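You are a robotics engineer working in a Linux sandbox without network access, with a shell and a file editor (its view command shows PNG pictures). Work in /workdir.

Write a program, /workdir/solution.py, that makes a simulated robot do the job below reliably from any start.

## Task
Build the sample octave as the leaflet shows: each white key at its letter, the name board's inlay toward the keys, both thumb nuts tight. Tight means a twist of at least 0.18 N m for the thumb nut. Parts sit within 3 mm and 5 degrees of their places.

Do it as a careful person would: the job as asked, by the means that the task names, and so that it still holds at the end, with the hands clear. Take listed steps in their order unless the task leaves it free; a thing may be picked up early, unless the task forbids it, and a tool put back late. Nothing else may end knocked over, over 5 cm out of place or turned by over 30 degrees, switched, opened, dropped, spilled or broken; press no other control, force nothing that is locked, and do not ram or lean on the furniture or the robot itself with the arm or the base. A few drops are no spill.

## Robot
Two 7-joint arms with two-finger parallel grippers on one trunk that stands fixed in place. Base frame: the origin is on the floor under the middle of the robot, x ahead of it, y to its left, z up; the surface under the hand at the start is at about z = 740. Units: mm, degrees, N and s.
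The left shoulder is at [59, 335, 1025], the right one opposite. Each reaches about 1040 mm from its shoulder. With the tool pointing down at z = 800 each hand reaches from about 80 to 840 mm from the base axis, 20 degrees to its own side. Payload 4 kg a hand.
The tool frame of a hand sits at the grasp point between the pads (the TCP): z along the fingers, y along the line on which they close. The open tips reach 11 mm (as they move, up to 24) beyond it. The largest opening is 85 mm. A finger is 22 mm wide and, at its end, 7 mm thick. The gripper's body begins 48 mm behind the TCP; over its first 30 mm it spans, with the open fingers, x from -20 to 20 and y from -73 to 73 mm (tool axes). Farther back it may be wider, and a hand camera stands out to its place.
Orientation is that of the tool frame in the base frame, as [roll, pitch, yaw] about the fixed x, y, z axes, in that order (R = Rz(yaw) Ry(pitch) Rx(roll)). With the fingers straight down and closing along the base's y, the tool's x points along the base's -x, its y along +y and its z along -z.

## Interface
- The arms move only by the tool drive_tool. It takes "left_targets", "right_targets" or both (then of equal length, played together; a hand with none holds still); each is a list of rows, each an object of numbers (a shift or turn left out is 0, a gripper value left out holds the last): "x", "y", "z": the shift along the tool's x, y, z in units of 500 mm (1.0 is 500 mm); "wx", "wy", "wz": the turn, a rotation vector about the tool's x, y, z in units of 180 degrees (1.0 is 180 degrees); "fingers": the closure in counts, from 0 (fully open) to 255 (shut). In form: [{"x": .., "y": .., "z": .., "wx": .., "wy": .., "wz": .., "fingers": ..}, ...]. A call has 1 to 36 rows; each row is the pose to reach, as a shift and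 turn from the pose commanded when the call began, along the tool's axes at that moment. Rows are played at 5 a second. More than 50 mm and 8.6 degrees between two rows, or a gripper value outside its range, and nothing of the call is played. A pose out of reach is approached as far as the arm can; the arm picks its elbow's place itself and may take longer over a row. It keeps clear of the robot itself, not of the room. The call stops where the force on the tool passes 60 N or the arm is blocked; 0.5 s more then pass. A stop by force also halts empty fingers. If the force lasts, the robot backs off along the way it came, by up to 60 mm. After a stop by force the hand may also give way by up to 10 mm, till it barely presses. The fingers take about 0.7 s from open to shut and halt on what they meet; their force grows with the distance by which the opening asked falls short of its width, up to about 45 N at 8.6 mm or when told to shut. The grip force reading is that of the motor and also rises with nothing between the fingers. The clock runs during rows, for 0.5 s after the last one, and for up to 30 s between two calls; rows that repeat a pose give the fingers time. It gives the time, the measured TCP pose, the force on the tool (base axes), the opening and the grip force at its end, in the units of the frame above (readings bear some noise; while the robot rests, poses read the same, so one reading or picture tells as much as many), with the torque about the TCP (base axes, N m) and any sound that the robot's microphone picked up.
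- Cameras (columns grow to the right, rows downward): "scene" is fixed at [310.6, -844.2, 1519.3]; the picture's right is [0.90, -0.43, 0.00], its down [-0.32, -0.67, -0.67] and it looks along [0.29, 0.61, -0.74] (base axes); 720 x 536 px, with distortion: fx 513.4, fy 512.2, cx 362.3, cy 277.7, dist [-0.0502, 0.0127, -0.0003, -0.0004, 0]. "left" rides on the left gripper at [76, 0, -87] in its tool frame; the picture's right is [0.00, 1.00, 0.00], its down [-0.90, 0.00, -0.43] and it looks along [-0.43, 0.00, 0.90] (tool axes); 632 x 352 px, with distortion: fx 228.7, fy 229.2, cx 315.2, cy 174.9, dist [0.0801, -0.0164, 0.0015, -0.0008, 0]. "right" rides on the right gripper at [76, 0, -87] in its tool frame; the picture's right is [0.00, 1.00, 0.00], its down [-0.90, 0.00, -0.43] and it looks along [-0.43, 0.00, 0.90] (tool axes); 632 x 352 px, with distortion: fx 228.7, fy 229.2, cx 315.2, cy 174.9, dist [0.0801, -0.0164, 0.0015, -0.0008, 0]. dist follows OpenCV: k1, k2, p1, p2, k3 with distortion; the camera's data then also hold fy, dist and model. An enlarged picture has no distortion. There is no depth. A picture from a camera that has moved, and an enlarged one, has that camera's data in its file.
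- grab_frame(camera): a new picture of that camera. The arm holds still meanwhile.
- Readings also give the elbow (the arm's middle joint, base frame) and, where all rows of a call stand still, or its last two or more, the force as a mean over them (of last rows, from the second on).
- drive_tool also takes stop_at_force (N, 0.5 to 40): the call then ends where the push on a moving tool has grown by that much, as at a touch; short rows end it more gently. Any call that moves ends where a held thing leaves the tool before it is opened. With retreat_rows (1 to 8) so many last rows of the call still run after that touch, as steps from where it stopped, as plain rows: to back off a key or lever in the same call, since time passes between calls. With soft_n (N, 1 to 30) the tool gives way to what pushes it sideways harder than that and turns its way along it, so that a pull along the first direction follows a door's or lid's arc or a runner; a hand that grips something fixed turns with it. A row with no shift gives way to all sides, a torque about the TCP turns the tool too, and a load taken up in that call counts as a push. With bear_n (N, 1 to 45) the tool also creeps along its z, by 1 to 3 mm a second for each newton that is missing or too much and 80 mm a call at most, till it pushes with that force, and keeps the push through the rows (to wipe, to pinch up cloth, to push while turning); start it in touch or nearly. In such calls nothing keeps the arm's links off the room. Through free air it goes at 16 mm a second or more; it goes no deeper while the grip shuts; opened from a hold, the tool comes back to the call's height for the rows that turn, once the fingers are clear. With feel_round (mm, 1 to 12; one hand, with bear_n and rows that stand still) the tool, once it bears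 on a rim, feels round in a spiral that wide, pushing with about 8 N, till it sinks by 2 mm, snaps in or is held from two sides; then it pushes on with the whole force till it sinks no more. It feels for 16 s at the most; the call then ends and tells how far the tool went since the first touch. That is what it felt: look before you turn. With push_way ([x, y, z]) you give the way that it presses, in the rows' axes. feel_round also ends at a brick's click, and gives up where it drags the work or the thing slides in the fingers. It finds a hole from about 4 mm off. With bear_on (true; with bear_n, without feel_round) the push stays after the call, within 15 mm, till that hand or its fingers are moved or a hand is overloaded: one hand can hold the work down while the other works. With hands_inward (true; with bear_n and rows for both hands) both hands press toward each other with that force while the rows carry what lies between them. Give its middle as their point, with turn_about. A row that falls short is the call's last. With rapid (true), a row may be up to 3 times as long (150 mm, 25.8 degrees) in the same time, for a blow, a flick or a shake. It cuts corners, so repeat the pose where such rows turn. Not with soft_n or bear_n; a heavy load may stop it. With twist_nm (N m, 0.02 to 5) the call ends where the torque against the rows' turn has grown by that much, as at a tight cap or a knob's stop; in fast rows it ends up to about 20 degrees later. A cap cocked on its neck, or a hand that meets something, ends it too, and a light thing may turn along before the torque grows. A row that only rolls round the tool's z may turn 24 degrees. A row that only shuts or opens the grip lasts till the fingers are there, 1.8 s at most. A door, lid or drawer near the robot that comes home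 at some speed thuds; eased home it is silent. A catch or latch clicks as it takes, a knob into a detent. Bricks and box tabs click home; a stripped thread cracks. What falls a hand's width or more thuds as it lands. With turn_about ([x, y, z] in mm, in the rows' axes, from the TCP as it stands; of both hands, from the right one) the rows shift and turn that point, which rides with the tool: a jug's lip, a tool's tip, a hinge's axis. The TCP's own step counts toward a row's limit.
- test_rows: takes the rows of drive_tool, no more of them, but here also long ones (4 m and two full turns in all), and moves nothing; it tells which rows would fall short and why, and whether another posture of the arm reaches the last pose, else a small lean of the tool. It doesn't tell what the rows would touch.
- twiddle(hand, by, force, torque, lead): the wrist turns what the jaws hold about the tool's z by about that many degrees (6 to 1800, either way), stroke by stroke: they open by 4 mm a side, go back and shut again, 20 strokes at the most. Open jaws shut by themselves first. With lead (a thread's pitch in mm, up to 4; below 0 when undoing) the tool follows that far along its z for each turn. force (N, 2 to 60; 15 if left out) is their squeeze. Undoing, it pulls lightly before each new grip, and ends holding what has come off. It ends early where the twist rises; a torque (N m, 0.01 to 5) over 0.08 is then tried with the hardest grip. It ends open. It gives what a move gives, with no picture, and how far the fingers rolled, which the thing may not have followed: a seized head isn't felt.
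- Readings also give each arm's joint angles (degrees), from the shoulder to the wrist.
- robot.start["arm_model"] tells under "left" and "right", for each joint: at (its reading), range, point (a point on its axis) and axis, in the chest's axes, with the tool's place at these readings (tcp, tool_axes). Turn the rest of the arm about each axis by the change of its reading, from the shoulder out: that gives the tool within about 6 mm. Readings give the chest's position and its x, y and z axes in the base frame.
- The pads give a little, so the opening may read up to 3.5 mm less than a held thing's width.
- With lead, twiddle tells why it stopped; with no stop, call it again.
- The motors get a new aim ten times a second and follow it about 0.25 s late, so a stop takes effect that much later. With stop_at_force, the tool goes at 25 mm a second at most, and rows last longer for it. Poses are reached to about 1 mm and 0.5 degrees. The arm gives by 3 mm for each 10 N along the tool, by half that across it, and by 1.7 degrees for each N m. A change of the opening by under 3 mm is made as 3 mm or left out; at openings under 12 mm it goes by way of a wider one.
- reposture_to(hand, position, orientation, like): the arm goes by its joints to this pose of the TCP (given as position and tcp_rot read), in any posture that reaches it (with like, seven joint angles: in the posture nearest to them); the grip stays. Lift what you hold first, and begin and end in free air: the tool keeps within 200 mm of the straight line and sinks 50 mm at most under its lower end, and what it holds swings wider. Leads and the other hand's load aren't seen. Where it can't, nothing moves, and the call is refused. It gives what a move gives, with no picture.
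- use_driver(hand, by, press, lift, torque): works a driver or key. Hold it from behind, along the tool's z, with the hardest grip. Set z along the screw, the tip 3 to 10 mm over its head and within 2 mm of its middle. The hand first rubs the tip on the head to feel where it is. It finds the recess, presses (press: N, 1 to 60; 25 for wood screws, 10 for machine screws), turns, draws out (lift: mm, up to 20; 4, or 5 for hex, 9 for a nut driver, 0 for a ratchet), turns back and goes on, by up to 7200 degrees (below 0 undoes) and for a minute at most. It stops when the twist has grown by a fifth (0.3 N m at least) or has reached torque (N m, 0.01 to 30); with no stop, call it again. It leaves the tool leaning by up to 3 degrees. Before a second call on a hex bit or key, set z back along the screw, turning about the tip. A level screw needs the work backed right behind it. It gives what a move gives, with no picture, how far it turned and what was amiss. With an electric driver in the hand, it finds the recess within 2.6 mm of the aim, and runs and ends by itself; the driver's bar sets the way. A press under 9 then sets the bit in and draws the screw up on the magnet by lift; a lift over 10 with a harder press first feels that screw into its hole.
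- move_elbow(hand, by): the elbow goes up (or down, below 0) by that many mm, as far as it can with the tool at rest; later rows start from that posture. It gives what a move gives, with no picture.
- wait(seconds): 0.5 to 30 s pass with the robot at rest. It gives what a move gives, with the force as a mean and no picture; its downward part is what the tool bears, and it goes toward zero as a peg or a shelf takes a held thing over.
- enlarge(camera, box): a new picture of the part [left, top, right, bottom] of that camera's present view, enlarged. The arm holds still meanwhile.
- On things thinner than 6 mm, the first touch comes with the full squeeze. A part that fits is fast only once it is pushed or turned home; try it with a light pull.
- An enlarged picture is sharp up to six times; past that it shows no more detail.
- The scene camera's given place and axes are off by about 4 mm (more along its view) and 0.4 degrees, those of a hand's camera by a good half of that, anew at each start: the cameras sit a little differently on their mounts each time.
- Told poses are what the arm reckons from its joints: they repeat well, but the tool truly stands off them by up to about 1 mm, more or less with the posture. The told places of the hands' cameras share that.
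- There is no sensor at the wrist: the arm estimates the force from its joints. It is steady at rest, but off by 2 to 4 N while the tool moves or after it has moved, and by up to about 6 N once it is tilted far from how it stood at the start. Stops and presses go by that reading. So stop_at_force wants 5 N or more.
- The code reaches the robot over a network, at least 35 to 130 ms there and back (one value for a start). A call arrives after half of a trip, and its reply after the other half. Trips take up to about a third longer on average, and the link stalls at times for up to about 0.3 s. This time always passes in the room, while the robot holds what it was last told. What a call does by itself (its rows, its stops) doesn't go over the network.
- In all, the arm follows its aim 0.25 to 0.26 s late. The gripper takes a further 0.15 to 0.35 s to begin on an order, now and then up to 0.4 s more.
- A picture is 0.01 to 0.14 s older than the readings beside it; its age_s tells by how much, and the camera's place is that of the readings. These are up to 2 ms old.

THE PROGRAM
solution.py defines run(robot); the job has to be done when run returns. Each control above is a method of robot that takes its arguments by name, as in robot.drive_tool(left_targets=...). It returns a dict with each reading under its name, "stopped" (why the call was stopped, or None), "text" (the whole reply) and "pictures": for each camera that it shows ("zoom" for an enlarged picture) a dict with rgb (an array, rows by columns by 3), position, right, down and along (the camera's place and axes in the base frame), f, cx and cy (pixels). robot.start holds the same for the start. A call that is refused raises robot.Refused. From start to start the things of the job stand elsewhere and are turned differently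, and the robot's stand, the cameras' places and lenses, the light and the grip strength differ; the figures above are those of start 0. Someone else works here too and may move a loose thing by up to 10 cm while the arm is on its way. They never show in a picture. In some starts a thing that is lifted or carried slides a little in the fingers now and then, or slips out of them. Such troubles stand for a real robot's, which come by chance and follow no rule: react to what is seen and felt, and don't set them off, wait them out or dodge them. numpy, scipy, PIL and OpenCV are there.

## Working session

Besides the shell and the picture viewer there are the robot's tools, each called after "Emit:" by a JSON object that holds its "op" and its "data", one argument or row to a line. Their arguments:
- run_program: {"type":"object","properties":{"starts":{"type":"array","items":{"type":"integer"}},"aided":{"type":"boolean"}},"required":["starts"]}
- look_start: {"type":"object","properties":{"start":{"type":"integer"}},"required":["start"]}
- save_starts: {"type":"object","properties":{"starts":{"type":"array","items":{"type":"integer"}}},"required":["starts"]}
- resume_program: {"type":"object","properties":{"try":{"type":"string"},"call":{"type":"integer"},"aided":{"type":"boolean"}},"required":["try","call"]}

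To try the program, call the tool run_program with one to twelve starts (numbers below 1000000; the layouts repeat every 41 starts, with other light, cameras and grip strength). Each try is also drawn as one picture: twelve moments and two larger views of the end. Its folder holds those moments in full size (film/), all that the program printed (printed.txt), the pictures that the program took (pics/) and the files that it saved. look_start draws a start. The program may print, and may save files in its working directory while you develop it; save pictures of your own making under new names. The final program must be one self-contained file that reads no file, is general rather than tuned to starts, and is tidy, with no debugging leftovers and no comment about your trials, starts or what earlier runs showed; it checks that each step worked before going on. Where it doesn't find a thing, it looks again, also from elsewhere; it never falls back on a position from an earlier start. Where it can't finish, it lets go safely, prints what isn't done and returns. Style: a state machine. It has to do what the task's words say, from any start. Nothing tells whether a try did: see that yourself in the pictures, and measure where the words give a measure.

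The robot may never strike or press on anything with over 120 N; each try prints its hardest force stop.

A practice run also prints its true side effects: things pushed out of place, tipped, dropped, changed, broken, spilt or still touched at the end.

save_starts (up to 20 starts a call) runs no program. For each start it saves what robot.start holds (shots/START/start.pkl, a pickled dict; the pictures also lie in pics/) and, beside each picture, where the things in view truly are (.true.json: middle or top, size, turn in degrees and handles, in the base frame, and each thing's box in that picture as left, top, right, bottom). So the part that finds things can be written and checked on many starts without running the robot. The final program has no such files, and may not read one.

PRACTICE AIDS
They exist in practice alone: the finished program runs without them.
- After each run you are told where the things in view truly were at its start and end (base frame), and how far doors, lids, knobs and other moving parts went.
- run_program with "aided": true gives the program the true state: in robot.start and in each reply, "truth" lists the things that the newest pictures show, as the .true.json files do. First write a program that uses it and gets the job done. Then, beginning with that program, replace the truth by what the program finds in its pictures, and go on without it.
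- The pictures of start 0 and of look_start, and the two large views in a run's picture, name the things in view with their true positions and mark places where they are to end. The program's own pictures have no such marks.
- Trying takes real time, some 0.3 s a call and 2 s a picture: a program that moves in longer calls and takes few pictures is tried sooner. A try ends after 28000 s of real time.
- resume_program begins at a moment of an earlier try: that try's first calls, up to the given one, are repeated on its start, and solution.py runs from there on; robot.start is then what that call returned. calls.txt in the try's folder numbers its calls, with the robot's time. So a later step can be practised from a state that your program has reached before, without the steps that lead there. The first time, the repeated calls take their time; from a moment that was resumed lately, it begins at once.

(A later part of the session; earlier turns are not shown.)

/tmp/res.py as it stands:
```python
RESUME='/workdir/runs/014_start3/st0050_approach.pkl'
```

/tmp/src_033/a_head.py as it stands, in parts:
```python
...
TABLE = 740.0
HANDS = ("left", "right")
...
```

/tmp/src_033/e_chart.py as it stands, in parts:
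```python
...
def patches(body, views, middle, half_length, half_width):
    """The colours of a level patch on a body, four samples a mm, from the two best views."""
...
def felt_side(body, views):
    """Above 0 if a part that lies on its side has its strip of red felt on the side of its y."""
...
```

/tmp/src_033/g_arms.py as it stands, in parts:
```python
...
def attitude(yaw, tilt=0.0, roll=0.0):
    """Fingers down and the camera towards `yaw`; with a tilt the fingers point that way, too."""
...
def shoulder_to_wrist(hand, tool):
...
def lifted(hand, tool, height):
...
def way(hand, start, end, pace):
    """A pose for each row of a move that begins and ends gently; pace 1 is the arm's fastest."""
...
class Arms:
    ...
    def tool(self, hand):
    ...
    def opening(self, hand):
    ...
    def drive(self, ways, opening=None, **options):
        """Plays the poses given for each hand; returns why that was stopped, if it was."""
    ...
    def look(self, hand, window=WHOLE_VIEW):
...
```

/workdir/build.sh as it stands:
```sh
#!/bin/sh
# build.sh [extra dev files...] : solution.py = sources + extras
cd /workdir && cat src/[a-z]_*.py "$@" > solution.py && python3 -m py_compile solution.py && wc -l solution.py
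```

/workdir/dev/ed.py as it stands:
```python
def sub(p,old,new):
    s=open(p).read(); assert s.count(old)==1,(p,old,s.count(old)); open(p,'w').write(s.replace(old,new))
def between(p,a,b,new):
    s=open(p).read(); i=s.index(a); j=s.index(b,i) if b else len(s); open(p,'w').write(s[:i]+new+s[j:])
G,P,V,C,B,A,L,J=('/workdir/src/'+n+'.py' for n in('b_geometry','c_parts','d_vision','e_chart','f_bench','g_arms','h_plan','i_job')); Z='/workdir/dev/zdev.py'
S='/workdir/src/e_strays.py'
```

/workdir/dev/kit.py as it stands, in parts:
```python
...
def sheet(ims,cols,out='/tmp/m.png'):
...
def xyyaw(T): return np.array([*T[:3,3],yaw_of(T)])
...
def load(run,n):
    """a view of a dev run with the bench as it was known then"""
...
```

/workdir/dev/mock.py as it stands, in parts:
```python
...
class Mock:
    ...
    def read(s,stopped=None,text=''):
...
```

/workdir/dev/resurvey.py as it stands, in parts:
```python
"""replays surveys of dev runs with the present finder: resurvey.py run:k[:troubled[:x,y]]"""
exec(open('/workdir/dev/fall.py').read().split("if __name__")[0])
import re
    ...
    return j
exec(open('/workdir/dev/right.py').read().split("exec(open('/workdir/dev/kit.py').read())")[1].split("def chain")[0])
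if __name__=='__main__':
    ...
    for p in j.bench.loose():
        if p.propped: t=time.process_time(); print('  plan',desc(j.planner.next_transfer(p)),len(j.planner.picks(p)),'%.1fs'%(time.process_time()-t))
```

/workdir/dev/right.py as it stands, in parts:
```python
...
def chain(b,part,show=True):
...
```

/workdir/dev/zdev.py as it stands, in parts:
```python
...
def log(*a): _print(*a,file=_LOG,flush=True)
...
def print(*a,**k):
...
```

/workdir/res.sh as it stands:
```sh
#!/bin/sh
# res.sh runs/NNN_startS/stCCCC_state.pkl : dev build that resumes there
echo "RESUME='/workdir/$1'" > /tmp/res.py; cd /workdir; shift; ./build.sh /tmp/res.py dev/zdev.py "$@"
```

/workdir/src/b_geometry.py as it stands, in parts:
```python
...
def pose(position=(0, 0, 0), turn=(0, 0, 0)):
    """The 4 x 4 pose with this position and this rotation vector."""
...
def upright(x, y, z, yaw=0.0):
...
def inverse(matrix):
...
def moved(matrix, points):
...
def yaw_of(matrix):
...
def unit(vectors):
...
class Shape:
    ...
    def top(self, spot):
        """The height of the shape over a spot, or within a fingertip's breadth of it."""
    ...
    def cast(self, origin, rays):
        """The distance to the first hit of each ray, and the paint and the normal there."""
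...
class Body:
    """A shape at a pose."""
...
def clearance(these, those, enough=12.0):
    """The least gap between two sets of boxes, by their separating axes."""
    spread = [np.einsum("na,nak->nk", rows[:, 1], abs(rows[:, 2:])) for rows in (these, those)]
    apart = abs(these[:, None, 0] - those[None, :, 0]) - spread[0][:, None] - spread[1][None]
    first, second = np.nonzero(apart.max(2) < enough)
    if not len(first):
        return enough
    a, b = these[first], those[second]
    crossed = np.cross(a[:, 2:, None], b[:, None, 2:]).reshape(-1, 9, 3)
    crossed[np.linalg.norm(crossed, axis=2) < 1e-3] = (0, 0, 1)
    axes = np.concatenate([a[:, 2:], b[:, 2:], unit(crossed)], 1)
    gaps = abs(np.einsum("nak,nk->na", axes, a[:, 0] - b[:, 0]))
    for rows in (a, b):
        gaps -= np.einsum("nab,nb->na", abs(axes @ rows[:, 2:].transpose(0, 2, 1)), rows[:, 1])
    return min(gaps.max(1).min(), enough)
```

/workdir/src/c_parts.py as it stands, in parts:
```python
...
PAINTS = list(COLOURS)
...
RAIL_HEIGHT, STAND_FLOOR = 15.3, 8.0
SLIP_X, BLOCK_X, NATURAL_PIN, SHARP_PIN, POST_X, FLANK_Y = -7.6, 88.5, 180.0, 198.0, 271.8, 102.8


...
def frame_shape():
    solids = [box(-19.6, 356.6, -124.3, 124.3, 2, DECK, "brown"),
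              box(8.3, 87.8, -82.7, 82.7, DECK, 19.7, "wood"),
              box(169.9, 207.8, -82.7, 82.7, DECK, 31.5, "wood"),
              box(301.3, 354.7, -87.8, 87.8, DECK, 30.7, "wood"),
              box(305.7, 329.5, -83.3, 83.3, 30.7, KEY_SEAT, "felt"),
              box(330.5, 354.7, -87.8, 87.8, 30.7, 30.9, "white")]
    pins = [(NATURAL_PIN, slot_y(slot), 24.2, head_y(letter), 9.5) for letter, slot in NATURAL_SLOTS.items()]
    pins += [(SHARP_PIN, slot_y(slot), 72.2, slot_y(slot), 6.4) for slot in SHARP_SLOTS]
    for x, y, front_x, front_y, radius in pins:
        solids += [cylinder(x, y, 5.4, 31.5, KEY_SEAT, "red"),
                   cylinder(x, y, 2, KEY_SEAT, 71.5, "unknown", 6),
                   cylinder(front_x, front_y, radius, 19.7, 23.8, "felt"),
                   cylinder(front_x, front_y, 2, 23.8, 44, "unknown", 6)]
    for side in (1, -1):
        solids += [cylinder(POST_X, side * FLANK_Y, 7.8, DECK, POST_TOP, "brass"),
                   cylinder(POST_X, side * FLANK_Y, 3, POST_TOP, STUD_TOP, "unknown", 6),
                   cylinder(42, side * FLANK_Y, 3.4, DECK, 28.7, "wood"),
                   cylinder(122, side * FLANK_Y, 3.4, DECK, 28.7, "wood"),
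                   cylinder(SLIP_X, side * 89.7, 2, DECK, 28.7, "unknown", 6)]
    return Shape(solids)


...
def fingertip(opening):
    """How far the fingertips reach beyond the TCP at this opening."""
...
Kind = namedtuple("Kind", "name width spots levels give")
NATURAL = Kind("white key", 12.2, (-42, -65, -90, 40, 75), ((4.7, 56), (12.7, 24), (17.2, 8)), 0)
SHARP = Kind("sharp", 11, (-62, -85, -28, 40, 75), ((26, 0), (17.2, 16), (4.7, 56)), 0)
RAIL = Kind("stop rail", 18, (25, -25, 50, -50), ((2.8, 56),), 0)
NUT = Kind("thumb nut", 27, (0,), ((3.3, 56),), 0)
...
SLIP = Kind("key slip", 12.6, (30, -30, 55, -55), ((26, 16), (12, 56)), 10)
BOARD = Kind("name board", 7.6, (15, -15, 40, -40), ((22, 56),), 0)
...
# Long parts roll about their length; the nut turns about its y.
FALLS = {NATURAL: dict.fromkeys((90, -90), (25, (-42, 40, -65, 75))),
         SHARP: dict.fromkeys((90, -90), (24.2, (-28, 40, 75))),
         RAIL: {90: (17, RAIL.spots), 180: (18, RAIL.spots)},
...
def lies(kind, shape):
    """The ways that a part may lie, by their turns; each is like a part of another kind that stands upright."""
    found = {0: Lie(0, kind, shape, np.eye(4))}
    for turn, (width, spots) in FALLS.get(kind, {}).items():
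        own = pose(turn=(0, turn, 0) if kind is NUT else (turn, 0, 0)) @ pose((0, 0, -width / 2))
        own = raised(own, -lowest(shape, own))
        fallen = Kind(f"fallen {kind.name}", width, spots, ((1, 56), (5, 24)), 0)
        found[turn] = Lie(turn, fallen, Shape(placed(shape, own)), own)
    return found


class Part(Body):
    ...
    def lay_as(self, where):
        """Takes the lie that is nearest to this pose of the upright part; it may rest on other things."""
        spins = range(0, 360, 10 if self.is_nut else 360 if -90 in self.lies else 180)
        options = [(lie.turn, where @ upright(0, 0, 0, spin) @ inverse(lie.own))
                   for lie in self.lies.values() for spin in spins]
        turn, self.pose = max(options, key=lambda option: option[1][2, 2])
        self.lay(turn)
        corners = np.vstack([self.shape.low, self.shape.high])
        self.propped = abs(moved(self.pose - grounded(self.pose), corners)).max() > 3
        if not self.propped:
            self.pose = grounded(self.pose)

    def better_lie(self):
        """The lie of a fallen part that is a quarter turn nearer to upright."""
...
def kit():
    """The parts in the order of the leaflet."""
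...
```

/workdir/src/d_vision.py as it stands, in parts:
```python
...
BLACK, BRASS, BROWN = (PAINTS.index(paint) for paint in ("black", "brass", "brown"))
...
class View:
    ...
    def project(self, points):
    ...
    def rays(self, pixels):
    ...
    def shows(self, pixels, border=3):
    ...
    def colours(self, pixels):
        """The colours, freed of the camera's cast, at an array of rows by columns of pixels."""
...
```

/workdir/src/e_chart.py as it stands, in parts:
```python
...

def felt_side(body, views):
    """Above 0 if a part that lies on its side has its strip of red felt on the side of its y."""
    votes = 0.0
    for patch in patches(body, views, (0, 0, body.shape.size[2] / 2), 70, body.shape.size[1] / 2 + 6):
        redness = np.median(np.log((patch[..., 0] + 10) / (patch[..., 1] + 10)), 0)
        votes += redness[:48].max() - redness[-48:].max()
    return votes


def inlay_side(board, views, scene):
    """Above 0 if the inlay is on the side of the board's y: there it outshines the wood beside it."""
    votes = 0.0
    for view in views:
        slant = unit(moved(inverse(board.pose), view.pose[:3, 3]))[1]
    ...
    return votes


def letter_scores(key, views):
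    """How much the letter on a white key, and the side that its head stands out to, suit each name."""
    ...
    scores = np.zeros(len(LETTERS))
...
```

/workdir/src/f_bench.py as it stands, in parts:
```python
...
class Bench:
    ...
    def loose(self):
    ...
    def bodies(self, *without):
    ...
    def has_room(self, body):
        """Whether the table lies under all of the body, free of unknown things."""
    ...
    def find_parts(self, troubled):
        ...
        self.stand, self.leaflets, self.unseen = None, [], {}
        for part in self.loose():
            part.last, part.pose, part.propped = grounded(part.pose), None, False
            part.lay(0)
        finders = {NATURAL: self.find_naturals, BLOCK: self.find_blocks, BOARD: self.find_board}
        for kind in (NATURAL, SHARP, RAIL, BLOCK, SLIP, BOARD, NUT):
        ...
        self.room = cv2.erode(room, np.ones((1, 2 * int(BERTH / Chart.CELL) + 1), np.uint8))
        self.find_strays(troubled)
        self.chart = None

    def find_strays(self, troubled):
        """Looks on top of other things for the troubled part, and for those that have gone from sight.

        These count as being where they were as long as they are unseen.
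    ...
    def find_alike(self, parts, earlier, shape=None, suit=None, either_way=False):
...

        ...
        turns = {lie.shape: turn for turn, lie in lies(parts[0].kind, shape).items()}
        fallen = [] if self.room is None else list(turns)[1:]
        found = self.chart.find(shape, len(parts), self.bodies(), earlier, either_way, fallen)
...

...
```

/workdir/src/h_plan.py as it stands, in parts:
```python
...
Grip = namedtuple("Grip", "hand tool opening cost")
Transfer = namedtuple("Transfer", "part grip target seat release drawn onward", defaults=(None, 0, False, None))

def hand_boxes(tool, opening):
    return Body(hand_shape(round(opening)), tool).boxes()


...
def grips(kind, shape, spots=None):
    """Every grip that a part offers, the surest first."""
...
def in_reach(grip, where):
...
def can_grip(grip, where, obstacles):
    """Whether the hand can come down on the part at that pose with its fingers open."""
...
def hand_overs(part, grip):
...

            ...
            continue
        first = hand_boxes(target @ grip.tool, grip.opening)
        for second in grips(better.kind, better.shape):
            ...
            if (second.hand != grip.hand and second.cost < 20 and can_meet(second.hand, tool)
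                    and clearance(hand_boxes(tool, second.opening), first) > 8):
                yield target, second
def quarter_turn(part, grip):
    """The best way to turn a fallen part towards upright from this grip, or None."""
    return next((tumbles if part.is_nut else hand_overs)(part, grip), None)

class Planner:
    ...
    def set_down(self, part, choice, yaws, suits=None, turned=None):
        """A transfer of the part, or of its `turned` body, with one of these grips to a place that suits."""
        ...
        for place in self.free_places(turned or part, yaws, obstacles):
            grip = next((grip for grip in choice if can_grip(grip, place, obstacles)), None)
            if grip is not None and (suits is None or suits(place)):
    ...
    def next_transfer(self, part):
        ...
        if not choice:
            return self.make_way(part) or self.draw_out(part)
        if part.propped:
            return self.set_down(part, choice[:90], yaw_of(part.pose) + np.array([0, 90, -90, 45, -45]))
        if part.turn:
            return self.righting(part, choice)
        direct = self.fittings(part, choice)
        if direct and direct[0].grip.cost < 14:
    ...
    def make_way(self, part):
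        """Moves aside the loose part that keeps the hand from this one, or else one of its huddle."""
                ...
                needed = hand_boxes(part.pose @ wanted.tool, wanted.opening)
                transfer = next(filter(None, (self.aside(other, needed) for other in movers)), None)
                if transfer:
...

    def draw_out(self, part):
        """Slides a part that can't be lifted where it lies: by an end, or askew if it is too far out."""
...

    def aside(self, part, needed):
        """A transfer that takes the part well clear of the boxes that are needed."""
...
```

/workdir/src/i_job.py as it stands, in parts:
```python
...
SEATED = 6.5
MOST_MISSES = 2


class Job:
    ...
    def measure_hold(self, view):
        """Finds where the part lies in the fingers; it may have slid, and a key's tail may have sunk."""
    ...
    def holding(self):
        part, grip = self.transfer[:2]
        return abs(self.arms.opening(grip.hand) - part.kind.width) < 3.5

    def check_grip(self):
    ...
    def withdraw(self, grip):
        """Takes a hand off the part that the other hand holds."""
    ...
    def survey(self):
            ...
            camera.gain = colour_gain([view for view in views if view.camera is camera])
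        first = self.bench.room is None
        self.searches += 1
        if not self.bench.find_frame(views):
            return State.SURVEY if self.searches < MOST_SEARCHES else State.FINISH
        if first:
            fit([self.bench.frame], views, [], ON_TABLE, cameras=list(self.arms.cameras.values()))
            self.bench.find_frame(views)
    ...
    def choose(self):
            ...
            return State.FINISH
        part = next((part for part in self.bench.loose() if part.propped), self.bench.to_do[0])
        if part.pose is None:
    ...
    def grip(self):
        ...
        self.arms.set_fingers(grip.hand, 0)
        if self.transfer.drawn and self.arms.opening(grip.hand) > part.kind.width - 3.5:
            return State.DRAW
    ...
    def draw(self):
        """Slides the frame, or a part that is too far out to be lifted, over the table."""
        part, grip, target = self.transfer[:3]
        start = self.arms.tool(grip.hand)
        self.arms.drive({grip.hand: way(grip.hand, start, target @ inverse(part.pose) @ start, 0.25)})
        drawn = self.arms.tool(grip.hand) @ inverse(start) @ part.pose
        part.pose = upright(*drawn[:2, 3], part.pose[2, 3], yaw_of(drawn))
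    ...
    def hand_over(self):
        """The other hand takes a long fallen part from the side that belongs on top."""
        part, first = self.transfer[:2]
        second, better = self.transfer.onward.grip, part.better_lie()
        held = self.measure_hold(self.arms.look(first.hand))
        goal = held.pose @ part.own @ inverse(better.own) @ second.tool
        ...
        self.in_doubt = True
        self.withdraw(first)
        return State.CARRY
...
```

View /tmp/m.png

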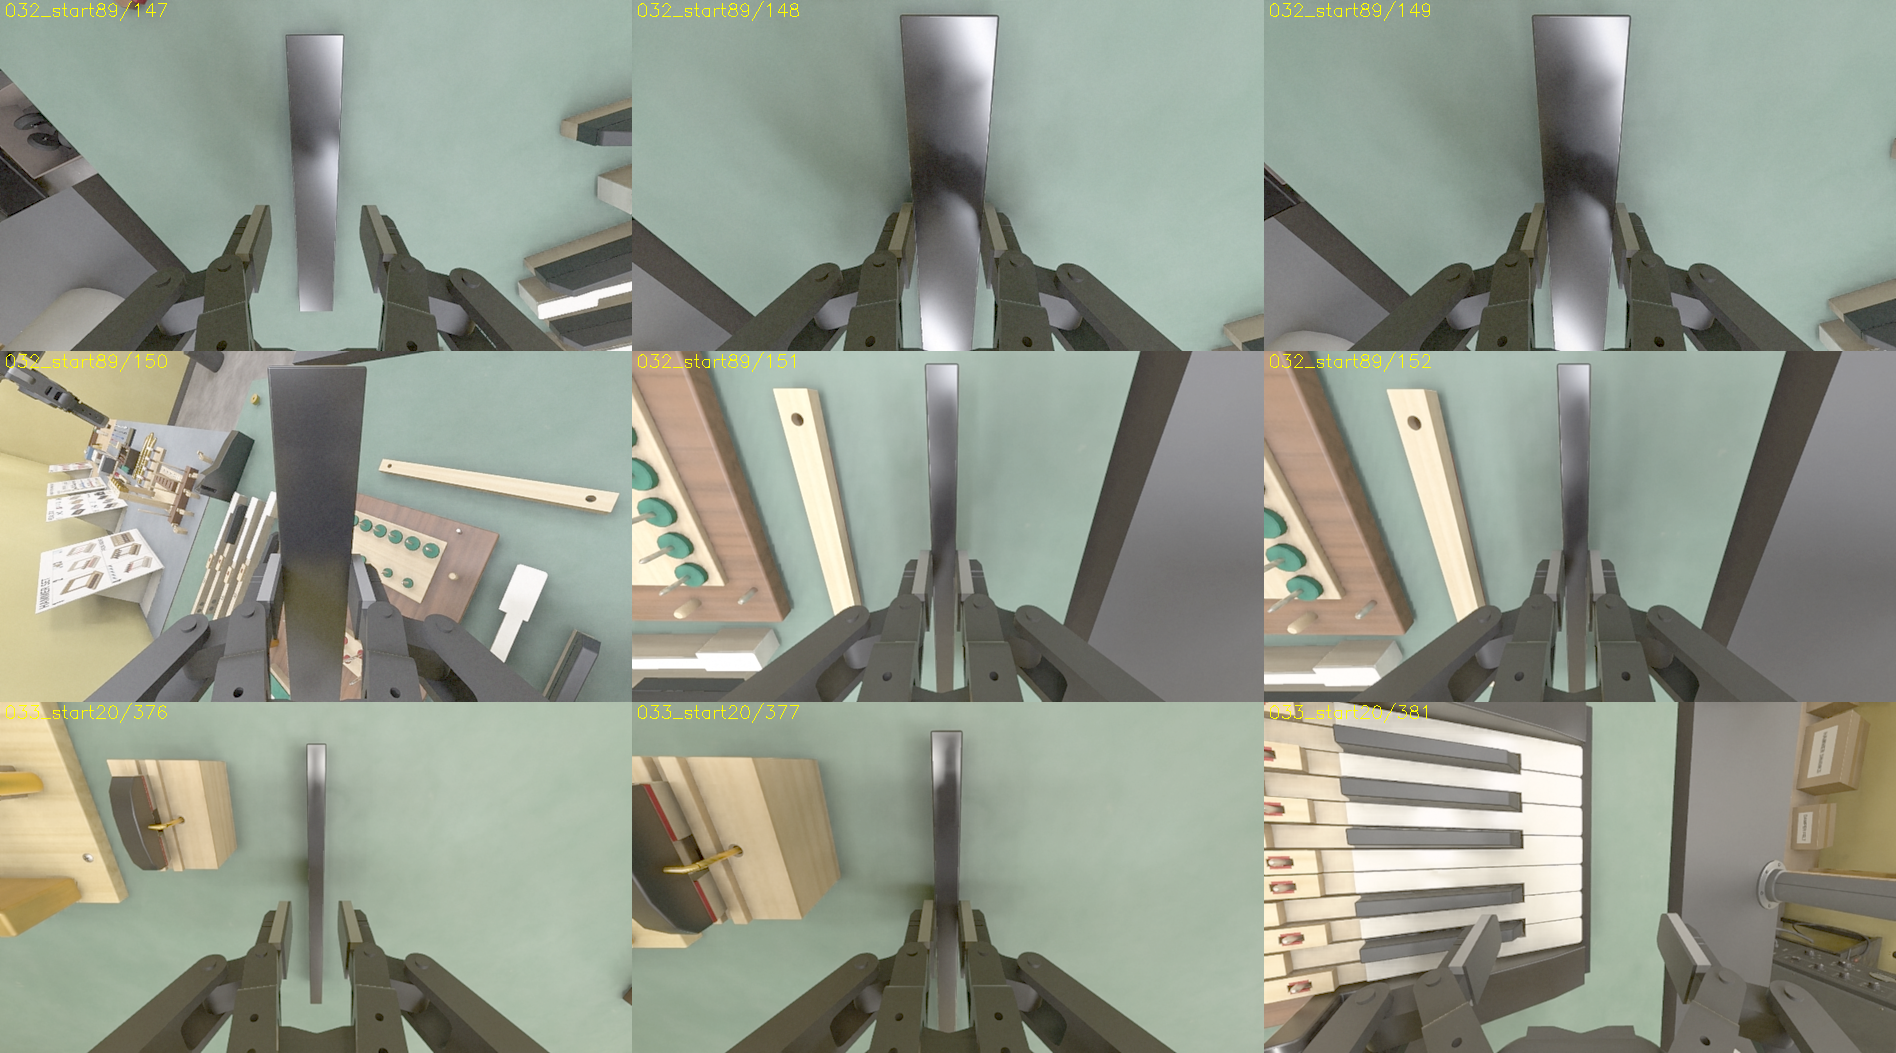

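```bash
cd /workdir && grep -E "^survey call|key slip:" runs/032_start89/log.txt | sed 's/  */ /g' | grep -oE "^survey call.*|key slip:[^a-z]*" | head -8; for f in runs/03[012]*/log.txt; do echo $f $(grep -oE "key slip:[^a-z]*/90" $f | sed 's/  */ /g'| head -1); done | grep slip; grep -B3 -A12 "SLIP key slip" runs/033*/log.txt | cut -c1-170 | sed 's/  */ /g' | head -30
```

```text
survey call 6 t=18 pic 2
key slip:[487 476 6] 
survey call 114 t=218 pic 39
key slip:[ 337 366 -114]/90 
survey call 192 t=347 pic 77
key slip:[ 337 366 -114]/90 
survey call 268 t=472 pic 114
key slip:[ 337 366 -114]/90 
runs/032_start89/log.txt key slip:[ 337 366 -114]/90
runs/033_start22/log.txt-lift call 538 t=1241 pic 214
runs/033_start22/log.txt- like v215 464 q 0.79 slid [ 0. 0. -0.]
runs/033_start22/log.txt-carry call 541 t=1245 pic 215
runs/033_start22/log.txt: SLIP key slip at [-140.41 -221.79 127.61]
runs/033_start22/log.txt- call 542 drive_tool stopped in row 10 (left hand): the held thing left the tool; the commanded pose is now the
runs/033_start22/log.txt- TROUBLE stopped in row 10 (left hand): the held thing left the tool; the commanded pose is now the measured one
runs/033_start22/log.txt-carry: stopped in row 10 (left hand): the held thing left the tool; the commanded pose is now the measured one
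runs/033_start22/log.txt-recover call 542 t=1248 pic 215
runs/033_start22/log.txt-survey call 545 t=1256 pic 215
runs/033_start22/log.txt- mounts [array([ 75.28, 1.88, -85.83, -19.99, -19.99, 88.2 ]), array([ 74.91, 0.13, -84.79, -20.09, -19.97, 88.32])] rss 497 cpu 29.3
runs/033_start22/log.txt- frame:[ 259 -158 0] key slip:[460 199 -28] name board:[ 803 296 -173]
runs/033_start22/log.txt-choose call 593 t=1288 pic 247
runs/033_start22/log.txt-== key slip left at [459.75 198.7 -27.52] grip [30. 0. 50.] z [ 0. 0. -1.] flip False cost 0.0 to [ 251.09 -157.86 -89.72] seat 10.5 cpu 0.7
runs/033_start22/log.txt-approach call 593 t=1288 pic 247
runs/033_start22/log.txt- fit v248 1 q 0.89 [ 0.58 0.6 -0. -0. -0. -1.1 ]
runs/033_start22/log.txt- fit v248 1 q 0.89 [ 0.58 0.6 -0. -0. -0. -1.1 ]
```

```bash
cd /workdir && cat > /tmp/sl.py <<'EOF'
import sys
exec(open('/workdir/dev/kit.py').read())
T=upright(337,366,TABLE,-114); ims=[]
for n0 in (39,77):
  for n in range(n0+1,n0+33):
    v=load('032_start89',n); eye=moved(inverse(T),v.pose[:3,3]); s=np.sign(eye[1]); 
    if not v.shows(v.project(T[:3,3]),5): continue
    x,z=np.meshgrid(np.arange(-130,130,.33),np.arange(18,-6,-.33))
    P=moved(T,np.dstack([x,0*x+s*17,z])); im=v.colours(v.project(P)); im=np.uint8(255*np.clip(im/255,0,1)**.5)[:,:,::-1].copy()
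    cv2.putText(im,'%d slant %.2f'%(n,unit(eye)[1]),(300,16),0,.5,(0,255,255),1); ims.append(im)
sheet(ims,2)
EOF
python3 /tmp/sl.py
```

```text
(no output)
```

View /tmp/m.png

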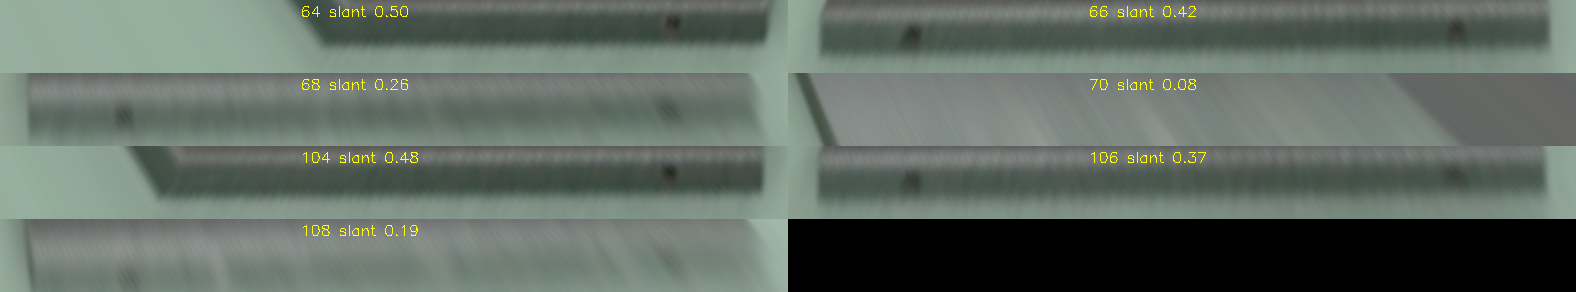

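```bash
cd /workdir && cp -r src /tmp/src_034 && python3 - <<'EOF'
exec(open('dev/ed.py').read())
sub(P,'''FALLS = {NATURAL: dict.fromkeys((90, -90), (25, (-42, 40, -65, 75))),
         SHARP: dict.fromkeys((90, -90), (24.2, (-28, 40, 75))),''','''FALLS = {NATURAL: {turn: (width, (-42, 40, -65, 75)) for turn, width in ((90, 25), (-90, 25), (180, 12.2))},
         SHARP: {turn: (width, (-28, 40, 75)) for turn, width in ((90, 24.2), (-90, 24.2), (180, 12.2))},''')
sub(P,'''        fallen = Kind(f"fallen {kind.name}", width, spots, ((1, 56), (5, 24)), 0)
''','''        levels = ((1, 56), (5, 24)) + ((17.2, 8),) * (kind is not NUT)
        fallen = Kind(f"fallen {kind.name}", width, spots, levels, 0)
''')
sub(P,'''        spins = range(0, 360, 10 if self.is_nut''','''        if self.lies[0].kind is SLIP and where[2, 2] < 0:
            where = where @ pose(2 * self.lies[0].shape.middle, (180, 0, 0))
        spins = range(0, 360, 10 if self.is_nut''')
between(C,'def inlay_side','def letter_scores','''def marked_side(body, views, scene, mark, flank, brighter):
    """Above 0 if a mark is on the side of the body's y: there it stands out from the flanks beside it."""
    votes, (x, y, z) = 0.0, mark
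    for view in views:
        slant = unit(moved(inverse(body.pose), view.pose[:3, 3]) - (x, 0, 0))[1]
        pixels = view.project(moved(body.pose, [(x + shift, y * np.sign(slant), z) for shift in (-flank, 0, flank)]))
        if view.shows(pixels).all() and np.isin(view.cast(scene, view.rays(pixels))[1], body.shape.paints).all():
            left, middle, right = np.log(view.colours(pixels[None])[0, :, 1] + 10) * (1 if brighter else -1)
            votes += slant * np.clip((middle - max(left, right)) / (0.2 if brighter else 0.1) - 1, -1, 1)
    return votes


def inlay_side(board, views, scene):
    return marked_side(board, views, scene, (0, 3.8, 25), 24, True)


def underside(part, views, scene):
    """Above 0 if a part that lies on its side has its strip of felt, or its pin holes, on the side of its y."""
    if part.lies[0].kind is SLIP:
        return sum(marked_side(part, views, scene, (x, 17, 6.2), 10, False) for x in (-SLIP_PIN, SLIP_PIN))
    votes = 0.0
    for patch in patches(part, views, (0, 0, part.shape.size[2] / 2), 70, part.shape.size[1] / 2 + 6):
        redness = np.median(np.log((patch[..., 0] + 10) / (patch[..., 1] + 10)), 0)
        votes += redness[:48].max() - redness[-48:].max()
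    return votes


''')
between(C,'def felt_side','def marked_side','')
sub(P,'''SLIP_X, BLOCK_X, NATURAL_PIN, SHARP_PIN, POST_X, FLANK_Y = -7.6, 88.5, 180.0, 198.0, 271.8, 102.8
''','''SLIP_X, BLOCK_X, NATURAL_PIN, SHARP_PIN, POST_X = -7.6, 88.5, 180.0, 198.0, 271.8
SLIP_PIN, FLANK_Y = 89.7, 102.8
''')
sub(P,'side * 89.7','side * SLIP_PIN')
sub(B,'''        for part in self.loose():
            if part.turn == 90 and part.lies[0].kind in (RAIL, BOARD) and felt_side(part, self.chart.views) < 0:
                part.pose = part.pose @ upright(0, 0, 0, 180)
''','')
sub(B,'''        self.find_strays(troubled)
''','''        self.find_strays(troubled)
        for part in self.loose():
            even = part.turn == 90 and part.lies[0].kind in (RAIL, SLIP, BOARD)
            if even and underside(part, self.chart.views, self.bodies()) < 0:
                part.pose = part.pose @ upright(0, 0, 0, 180)
''')
sub(B,'list(turns)[1:]','list(turns)[1:3]')
sub(L,'''            return self.make_way(part) or self.draw_out(part)
        if part.propped:
            return self.set_down(part, choice[:90], yaw_of(part.pose) + np.array([0, 90, -90, 45, -45]))
        if part.turn:
            return self.righting(part, choice)
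''','''            return self.make_way(part) or self.draw_out(part) or self.drag_out(part)
        righting = self.righting(part, choice) if part.turn else None
        if part.turn or part.propped:
            yaws = yaw_of(part.pose) + np.array([0, 90, -90, 45, -45])
            return righting or (self.set_down(part, choice[:90], yaws) if part.propped else None)
''')
between(L,'    def draw_out','    def aside','''    def slide(self, part, grip, direction, swing):
        """The shortest slide that way, with a swing about the grip, after which the part can be lifted."""
        others = self.bench.boxes(part, self.bench.stand)
        least_gap = min(3, clearance(part.boxes(), others) - 1)
        wanted = [second for second in grips(part.kind, part.shape) if second.cost < 16]
        for distance in range(0, 250, 25):
            shifted = pose(distance * unit(direction * (1, 1, 0))) @ part.pose
            boxes = [Body(part.shape, stage).boxes() for stage in (shifted @ swing, shifted @ swing @ swing)]
            boxes.append(hand_boxes(shifted @ grip.tool, min(grip.opening, part.kind.width)))
            if clearance(np.vstack(boxes), others) < least_gap or not in_reach(grip, shifted):
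                break
            if any(can_grip(second, shifted @ swing, others) for second in wanted):
                return Transfer(part, grip, shifted @ swing, drawn=True)
        return None

    def draw_out(self, part):
        """Slides a part that can't be lifted where it lies: by an end, or askew if it is too far out."""
        obstacles, plain = self.bench.boxes(), grips(part.kind, part.shape)
        middle, half = part.shape.middle[0], part.shape.size[0] / 2
        ends, tips = (grips(part.kind, part.shape, (middle - half + inset, middle + half - inset)) for inset in (22, -2))
        for skew, grip in itertools.chain(itertools.product([0], plain + ends + tips),
                                          itertools.product((15, -15, 25, -25, 35, -35, 45, -45), plain + ends)):
            swing = pose(grip.tool[:3, 3]) @ upright(0, 0, 0, skew) @ pose(-grip.tool[:3, 3])
            askew = grip._replace(tool=swing @ grip.tool, opening=85 if skew else grip.opening + 12)
            if can_grip(askew, part.pose, obstacles):
                inward = -shoulder_to_wrist(grip.hand, part.pose @ askew.tool)
                directions = (inward, np.sign(grip.tool[0, 3]) * part.pose[:3, 0])
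                transfer = first(self.slide(part, askew, direction, swing) for direction in directions)
                if transfer:
                    return transfer
        return None

    def drag_out(self, part):
        """Drags a wedged part under the tips of the shut fingers, or else clears its nearest neighbour away."""
        obstacles, spot = self.bench.boxes(), part.shape.middle[:2]
        tips = pose((*spot, part.shape.top(spot) + 2))
        presses = [Grip(hand, tips @ attitude(yaw, tilt) @ pose((0, 0, -fingertip(0))), 0, 0)
                   for tilt in (0, 10, 20) for yaw in (0, 180, 90, -90) for hand in HANDS]
        for press in [press for press in presses if can_grip(press, part.pose, obstacles)][:2]:
            for yaw in (90, -90, 60, -60, 120, -120, 0, 180):
                drag = self.slide(part, press, (part.pose @ upright(0, 0, 0, yaw))[:3, 0], np.eye(4))
                if drag and self.bench.has_room(Body(part.shape, drag.target)):
                    return drag
        needed = part.boxes()
        needed[:, 1] += 40
        return first(self.aside(other, needed) for other in self.bench.loose()
                     if other is not part and clearance(other.boxes(), needed) < 0)

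''')
sub(L,'''                transfer = next(filter(None, (self.aside(other, needed) for other in movers)), None)''','''                transfer = first(self.aside(other, needed) for other in movers)''')
sub(L,'''def hand_boxes(''','''def first(options):
    """The first of the options that isn't None."""
    return next((option for option in options if option is not None), None)


def hand_boxes(''')
sub(L,'''        first = hand_boxes(target @ grip.tool, grip.opening)''','''        holder = hand_boxes(target @ grip.tool, grip.opening)''')
sub(L,'''second.opening), first) > 8''','''second.opening), holder) > 8''')
sub(L,'''    return next((tumbles if part.is_nut else hand_overs)(part, grip), None)''','''    return first((tumbles if part.is_nut else hand_overs)(part, grip))''')
sub(L,'''            grip = next((grip for grip in choice if can_grip(grip, place, obstacles)), None)''','''            grip = first(grip for grip in choice if can_grip(grip, place, obstacles))''')
sub(J,'''        if self.transfer.drawn and self.arms.opening(grip.hand) > part.kind.width - 3.5:''','''        if self.transfer.drawn and (not grip.opening or self.arms.opening(grip.hand) > part.kind.width - 3.5):''')
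sub(J,'''        """Slides the frame, or a part that is too far out to be lifted, over the table."""''','''        """Slides the frame, or a part that can't be lifted, over the table; shut fingers press on its top."""''')
sub(J,'''        self.arms.drive({grip.hand: way(grip.hand, start, target @ inverse(part.pose) @ start, 0.25)})
''','''        poses = way(grip.hand, start, target @ inverse(part.pose) @ start, 0.25)
        if grip.opening:
            self.arms.drive({grip.hand: poses})
        else:
            self.arms.drive({grip.hand: [start] * 5 + poses}, bear_n=DRAG_FORCE)
''')
sub(J,'''MOST_MISSES = 2
''','''MOST_MISSES = 2
DRAG_FORCE = 12
''')
sub(J,'''        first = self.bench.room is None
''','''        uncharted = self.bench.room is None
''')
sub(J,'''        if first:
''','''        if uncharted:
''')
sub(J,'''        part, first = self.transfer[:2]
        second, better = self.transfer.onward.grip, part.better_lie()
        held = self.measure_hold(self.arms.look(first.hand))''','''        part, grip = self.transfer[:2]
        second, better = self.transfer.onward.grip, part.better_lie()
        held = self.measure_hold(self.arms.look(grip.hand))''')
sub(J,'self.withdraw(first)','self.withdraw(grip)')
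sub(J,'''        part = next((part for part in self.bench.loose() if part.propped), self.bench.to_do[0])''','''        part = first(part for part in self.bench.loose() if part.propped) or self.bench.to_do[0]''')
sub(G,'''    first, second = np.nonzero(apart.max(2) < enough)
    if not len(first):
        return enough
    a, b = these[first], those[second]''','''    one, other = np.nonzero(apart.max(2) < enough)
    if not len(one):
        return enough
    a, b = these[one], those[other]''')
EOF
grep -n "felt_side\|BROWN" src/*.py dev/*.py | head; cat dev/right.py | head -30; head -12 dev/kit.py; ./build.sh
```

```text
src/d_vision.py:6:BLACK, BRASS, BROWN = (PAINTS.index(paint) for paint in ("black", "brass", "brown"))
dev/rate.py:15:    print('  now',[None if p.pose is None else (xyyaw(p.pose).round()[[0,1,3]].tolist(),p.turn,round(felt_side(p,vs),2) if name=='board' else '') for p in mine],flush=True)
"""planner check for fallen parts on recorded benches"""
exec(open('/workdir/dev/kit.py').read())
def desc(t):
    if t is None: return 'NONE'
    T=t.part.pose@t.grip.tool
    s=f"{t.part.name}/{t.part.turn} {t.grip.hand} spot {t.grip.tool[:3,3].round()} z {T[:3,2].round(2)} op {t.grip.opening:.0f} -> {'seat' if t.seat is not None else 'drawn' if t.drawn else xyyaw(t.target).round()}"
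    if t.onward: o=t.onward; s+=f" | {o.grip.hand} spot {o.grip.tool[:3,3].round()} z {(o.target@o.grip.tool)[:3,2].round(2)} -> {xyyaw(o.target).round()}"
    return s
def chain(b,part,show=True):
    pl=Planner(b)
    for k in range(8):
        t0=time.process_time(); t=pl.next_transfer(part)
        if show: print('   ',desc(t),'%.1fs'%(time.process_time()-t0),flush=True)
        if t is None: return None
        if t.seat is not None: return k
        if t.onward: t.part.lay(t.part.better_lie().turn); t.part.pose=t.onward.target
        else: t.part.pose=t.target
if __name__=='__main__':
  for a in sys.argv[1:]:
    f=pickle.load(open(f'/tmp/fall_{a}.pkl','rb')); st=pickle.load(open(glob.glob(f'/workdir/runs/{a}/st*_survey.pkl')[0],'rb')); st.update(f)
    for n in [n for n,t in f['turns'].items() if t]:
        b=bench_of(st); b.room=f['room']; print(a,n,xyyaw(b.parts[n].pose).round())
        chain(b,b.parts[n])
"""offline helpers: loads the sources into this namespace"""
import sys,glob,pickle,json,time,os
for _f in sorted(glob.glob('/workdir/src/[a-z]_*.py')): exec(compile(open(_f).read(),_f,'exec'))
np.set_printoptions(precision=2,suppress=True,linewidth=170)
CAM_T=np.eye(4); CAM_T[:3,:3]=Rotation.from_matrix(np.array([[0,1,0],[-.902,0,-.431],[-.431,0,.902]]).T).as_matrix(); CAM_T[:3,3]=(76,0,-87)
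def oldview(path,cams,opening=85):
    p=pickle.load(open(path,'rb'))
    if 'dist' in p:
        K=np.array([[p['f'],0,p['cx']],[0,p['fy'],p['cy']],[0,0,1]]); K2=K.copy(); K2[1,1]=p['f']
        p['rgb']=cv2.undistort(p['rgb'],K,np.array(p['dist']),None,K2)
    v=View(p,cams[p['hand']],None); v.hand=Body(hand_shape(opening),v.told@inverse(CAM_T)); v.name=os.path.basename(path)[:-4]; v.rgb=p['rgb']
    return v
2150 solution.py
```

```bash
cd /workdir && python3 - <<'EOF'
exec(open('dev/ed.py').read())
sub(L,'''        tips = pose((*spot, part.shape.top(spot) + 2))
        presses = [Grip(hand, tips @ attitude(yaw, tilt) @ pose((0, 0, -fingertip(0))), 0, 0)
''','''        top = pose((*spot, part.shape.top(spot) + 2))
        presses = [Grip(hand, top @ attitude(yaw, tilt) @ pose((0, 0, -fingertip(0) - tilt / 5)), 0, 0)
''')
sub(V,'BLACK, BRASS, BROWN = (PAINTS.index(paint) for paint in ("black", "brass", "brown"))','BLACK, BRASS = PAINTS.index("black"), PAINTS.index("brass")')
sub('dev/resurvey.py','''        if p.propped: t=time''','''        if p.turn==90 and p.lies[0].kind in(RAIL,SLIP,BOARD): print('  underside',p.name,underside(p,j.views,j.bench.bodies()))
    for p in j.bench.loose():
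        if p is j.troubled or p.turn: chain(j.bench,p)
        if 0: t=time''')
sub('dev/right.py',"'drawn' if t.drawn else xyyaw(t.target).round()","('drawn'*t.drawn,xyyaw(t.target).round())")
sub('dev/right.py',"        else: t.part.pose=t.target","        else: t.part.pose=t.target\n        t.part.propped=False")
sub('dev/resurvey.py','.split("def chain")[0]','.split("if __name__")[0]')
EOF
nproc; (python3 dev/resurvey.py 034_start124:1 > /tmp/r1.txt 2>&1 & python3 dev/resurvey.py 034_start126:3 > /tmp/r2.txt 2>&1 & python3 dev/resurvey.py 034_start128:9 > /tmp/r3.txt 2>&1 & python3 dev/resurvey.py 032_start89:1 > /tmp/r4.txt 2>&1 & wait); cat /tmp/r[1-4].txt | sed 's/  */ /g' | cut -c1-260
```

```text
2
034_start124:1 troubled key C
 stray [329. 22. 30.] last [523. 12. 740. 1.] score 0.58 [541. 64.4 745.6 1. -0.1 -88.1] 10s
 rival [0.54] [541.6 64.2 746.5 1.1 -0. -90. ]
 116s key C:[541 77 740 1 0 0]/-90
 key G/0 left spot [-42. 0. 37.] z [-0. -0. -1.] op 26 -> ('', array([260., 120., 740., 87.])) 13.5s
 key C/-90 left spot [-13. 3. 39.] z [ 0. -0. -1.] op 0 -> ('drawn', array([541., 102., 740., 1.])) 12.0s
 key C/-90 left spot [-42. 0. 24.] z [ 0. -0. -1.] op 39 -> ('', array([524., -6., 948., 180.])) | right spot [40. 0. 29.] z [ 0. 0. -1.] -> [380. 240. 740. 135.] 1.2s
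 key C/0 left spot [-42. 0. 29.] z [ 0. 0. -1.] op 26 -> seat 1.6s
034_start126:3 troubled key D
 stray [329. 22. 30.] last [499. -70. 740. 1.] score 0.62 [ 544.3 -107.3 806.8 1.8 12.5 -89. ] 9s
 114s key D:[542 -95 796 2 12 1]/-90 PROPPED
 key D/-90 right spot [-42. 0. 28.] z [-0.22 0.01 -0.98] op 39 -> ('', array([553., 6., 940., 0.])) | left spot [-90. 0. 29.] z [ 0.14 0. -0.99] -> [660. 120. 740. 0.] 0.8s
 key D/0 left spot [-42. 0. 29.] z [ 0. 0. -1.] op 26 -> seat 0.8s
034_start128:9 troubled sharp 1
 stray [278. 12. 37.] last [380. 160. 740. 45.] score 0.68 [379.1 160.7 739.7 45.3 -0. 0.6] 9s
 rival [0.68] [379.4 160.5 740. 45.3 0. 0. ]
 104s sharp 1:[379 160 740 45 0 0]/0
 sharp 1/0 right spot [-62. 0. 50.] z [-0. -0. -1.] op 25 -> seat 2.0s
[ WARN:0@1.039] global loadsave.cpp:275 findDecoder imread_('/workdir/runs/032_start89/table.png'): can't open/read file: check file path/integrity
032_start89:1 troubled None
 107s stop rail:[ 279 -330 740 40 0 0]/180 key slip:[ 337 366 740 -114 0 0]/90 name board:[ 373 582 740 -160 0 0]/90
 underside key slip 0.7336464233088588
 underside name board 1.3269638
 stop rail/180 left spot [25. 0. 25.] z [ 0. -0. -1.] op 32 -> ('', array([537., -5., 945., 0.])) | right spot [-25. 0. 25.] z [ 0. 0. -1.] -> [380. 0. 740. -90.] 0.5s
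 stop rail/90 right spot [25. 0. 25.] z [ 0. 0. -1.] op 31 -> ('', array([540., 7., 944., 180.])) | left spot [-25. 0. 27.] z [ 0. 0. -1.] -> [380. 0. 740. -90.] 1.0s
 stop rail/0 right spot [25. 0. 27.] z [-0. 0.14 -0.99] op 32 -> seat 0.6s
 key slip/90 right spot [30. 0. 24.] z [ 0.06 0.13 -0.99] op 48 -> ('', array([540., 4., 946., 180.])) | left spot [-30. 0. 50.] z [ 0. 0. -1.] -> [300. 0. 740. -96.] 0.7s
 key slip/0 left spot [30. 0. 50.] z [ 0. 0. -1.] op 27 -> seat 1.2s
 name board/90 left spot [15. 0. 22.] z [ 0. 0. -1.] op 58 -> ('', array([539., -3., 948., 0.])) | right spot [-40. 0. 46.] z [ 0. 0. -1.] -> [340. 160. 740. 0.] 0.7s
 name board/0 left spot [15. 0. 46.] z [ 0. 0. -1.] op 22 -> seat 0.6s
```

```bash
cd /workdir && ls runs/034_start124/*choose.pkl; sed -n 120,130p runs/034_start124/calls.txt | cut -c1-120; ./res.sh runs/034_start124/st0126_choose.pkl dev/fall2.py
```

```text
runs/034_start124/st0054_choose.pkl
runs/034_start124/st0063_choose.pkl
runs/034_start124/st0126_choose.pkl
runs/034_start124/st0174_choose.pkl
120 166.6 s enlarge
121 168.5 s drive_tool
122 168.6 s enlarge
123 168.8 s enlarge
124 170.6 s drive_tool
125 170.8 s enlarge
126 170.9 s enlarge
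127 203.7 s drive_tool
128 203.9 s enlarge
129 204.0 s enlarge
130 206.0 s drive_tool
2287 solution.py
```

Emit:
{"op": "resume_program", "data": {
  "try": "034_start124",
  "call": 127
}}

```text
start 124: the program ran to its end; ended at 1863 s after 982 calls; force stops 0; side effects: none; picture: runs/035_start124/film.png
truly, at the start (base frame, mm): sample key frame middle [651.0, -61.0, 783.0], turned -89.0 degrees; natural key middle [598.0, 199.0, 755.0], turned -89.0 degrees; sharp key middle [678.0, 154.0, 759.0], turned -91.0 degrees; natural key middle [648.0, -247.0, 755.0], turned -89.0 degrees; sharp key middle [665.0, -288.0, 759.0], turned -88.0 degrees; natural key middle [579.0, -456.0, 755.0], turned -89.0 degrees; natural key middle [562.0, -371.0, 755.0], turned -90.0 degrees; sharp key middle [651.0, 238.0, 759.0], turned -89.0 degrees; natural key middle [592.0, 104.0, 755.0], turned -93.0 degrees; sharp key middle [689.0, -412.0, 759.0], turned -93.0 degrees; natural key middle [602.0, 283.0, 755.0], turned -88.0 degrees; sharp key middle [706.0, 344.0, 759.0], turned -89.0 degrees; natural key middle [651.0, -326.0, 755.0], turned -90.0 degrees; bass key block middle [451.0, 401.0, 784.0], turned -96.0 degrees; treble key block middle [551.0, -519.0, 784.0], turned -93.0 degrees; key slip middle [541.0, 457.0, 757.0], turned -1.0 degrees
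truly, at the end (base frame, mm): sample key frame middle [513.0, -63.0, 783.0], turned -89.0 degrees; natural key middle [510.0, 8.0, 791.0], turned -89.0 degrees; sharp key middle [535.0, -1.0, 795.0], turned -89.0 degrees; natural key middle [510.0, -16.0, 791.0], turned -89.0 degrees; sharp key middle [665.0, -288.0, 759.0], turned -88.0 degrees; natural key middle [511.0, -39.0, 791.0], turned -89.0 degrees; natural key middle [562.0, -371.0, 755.0], turned -90.0 degrees; sharp key middle [536.0, -29.0, 795.0], turned -89.0 degrees; natural key middle [261.0, 107.0, 755.0], turned -3.0 degrees; sharp key middle [689.0, -412.0, 759.0], turned -93.0 degrees; natural key middle [602.0, 283.0, 755.0], turned -88.0 degrees; sharp key middle [706.0, 344.0, 759.0], turned -89.0 degrees; natural key middle [651.0, -326.0, 755.0], turned -90.0 degrees; bass key block middle [451.0, 401.0, 784.0], turned -96.0 degrees; treble key block middle [551.0, -519.0, 784.0], turned -93.0 degrees; key slip middle [541.0, 457.0, 757.0], turned -1.0 degrees
('Not done:', 'key F, key G, key A, key B, sharp 3, sharp 4,
```

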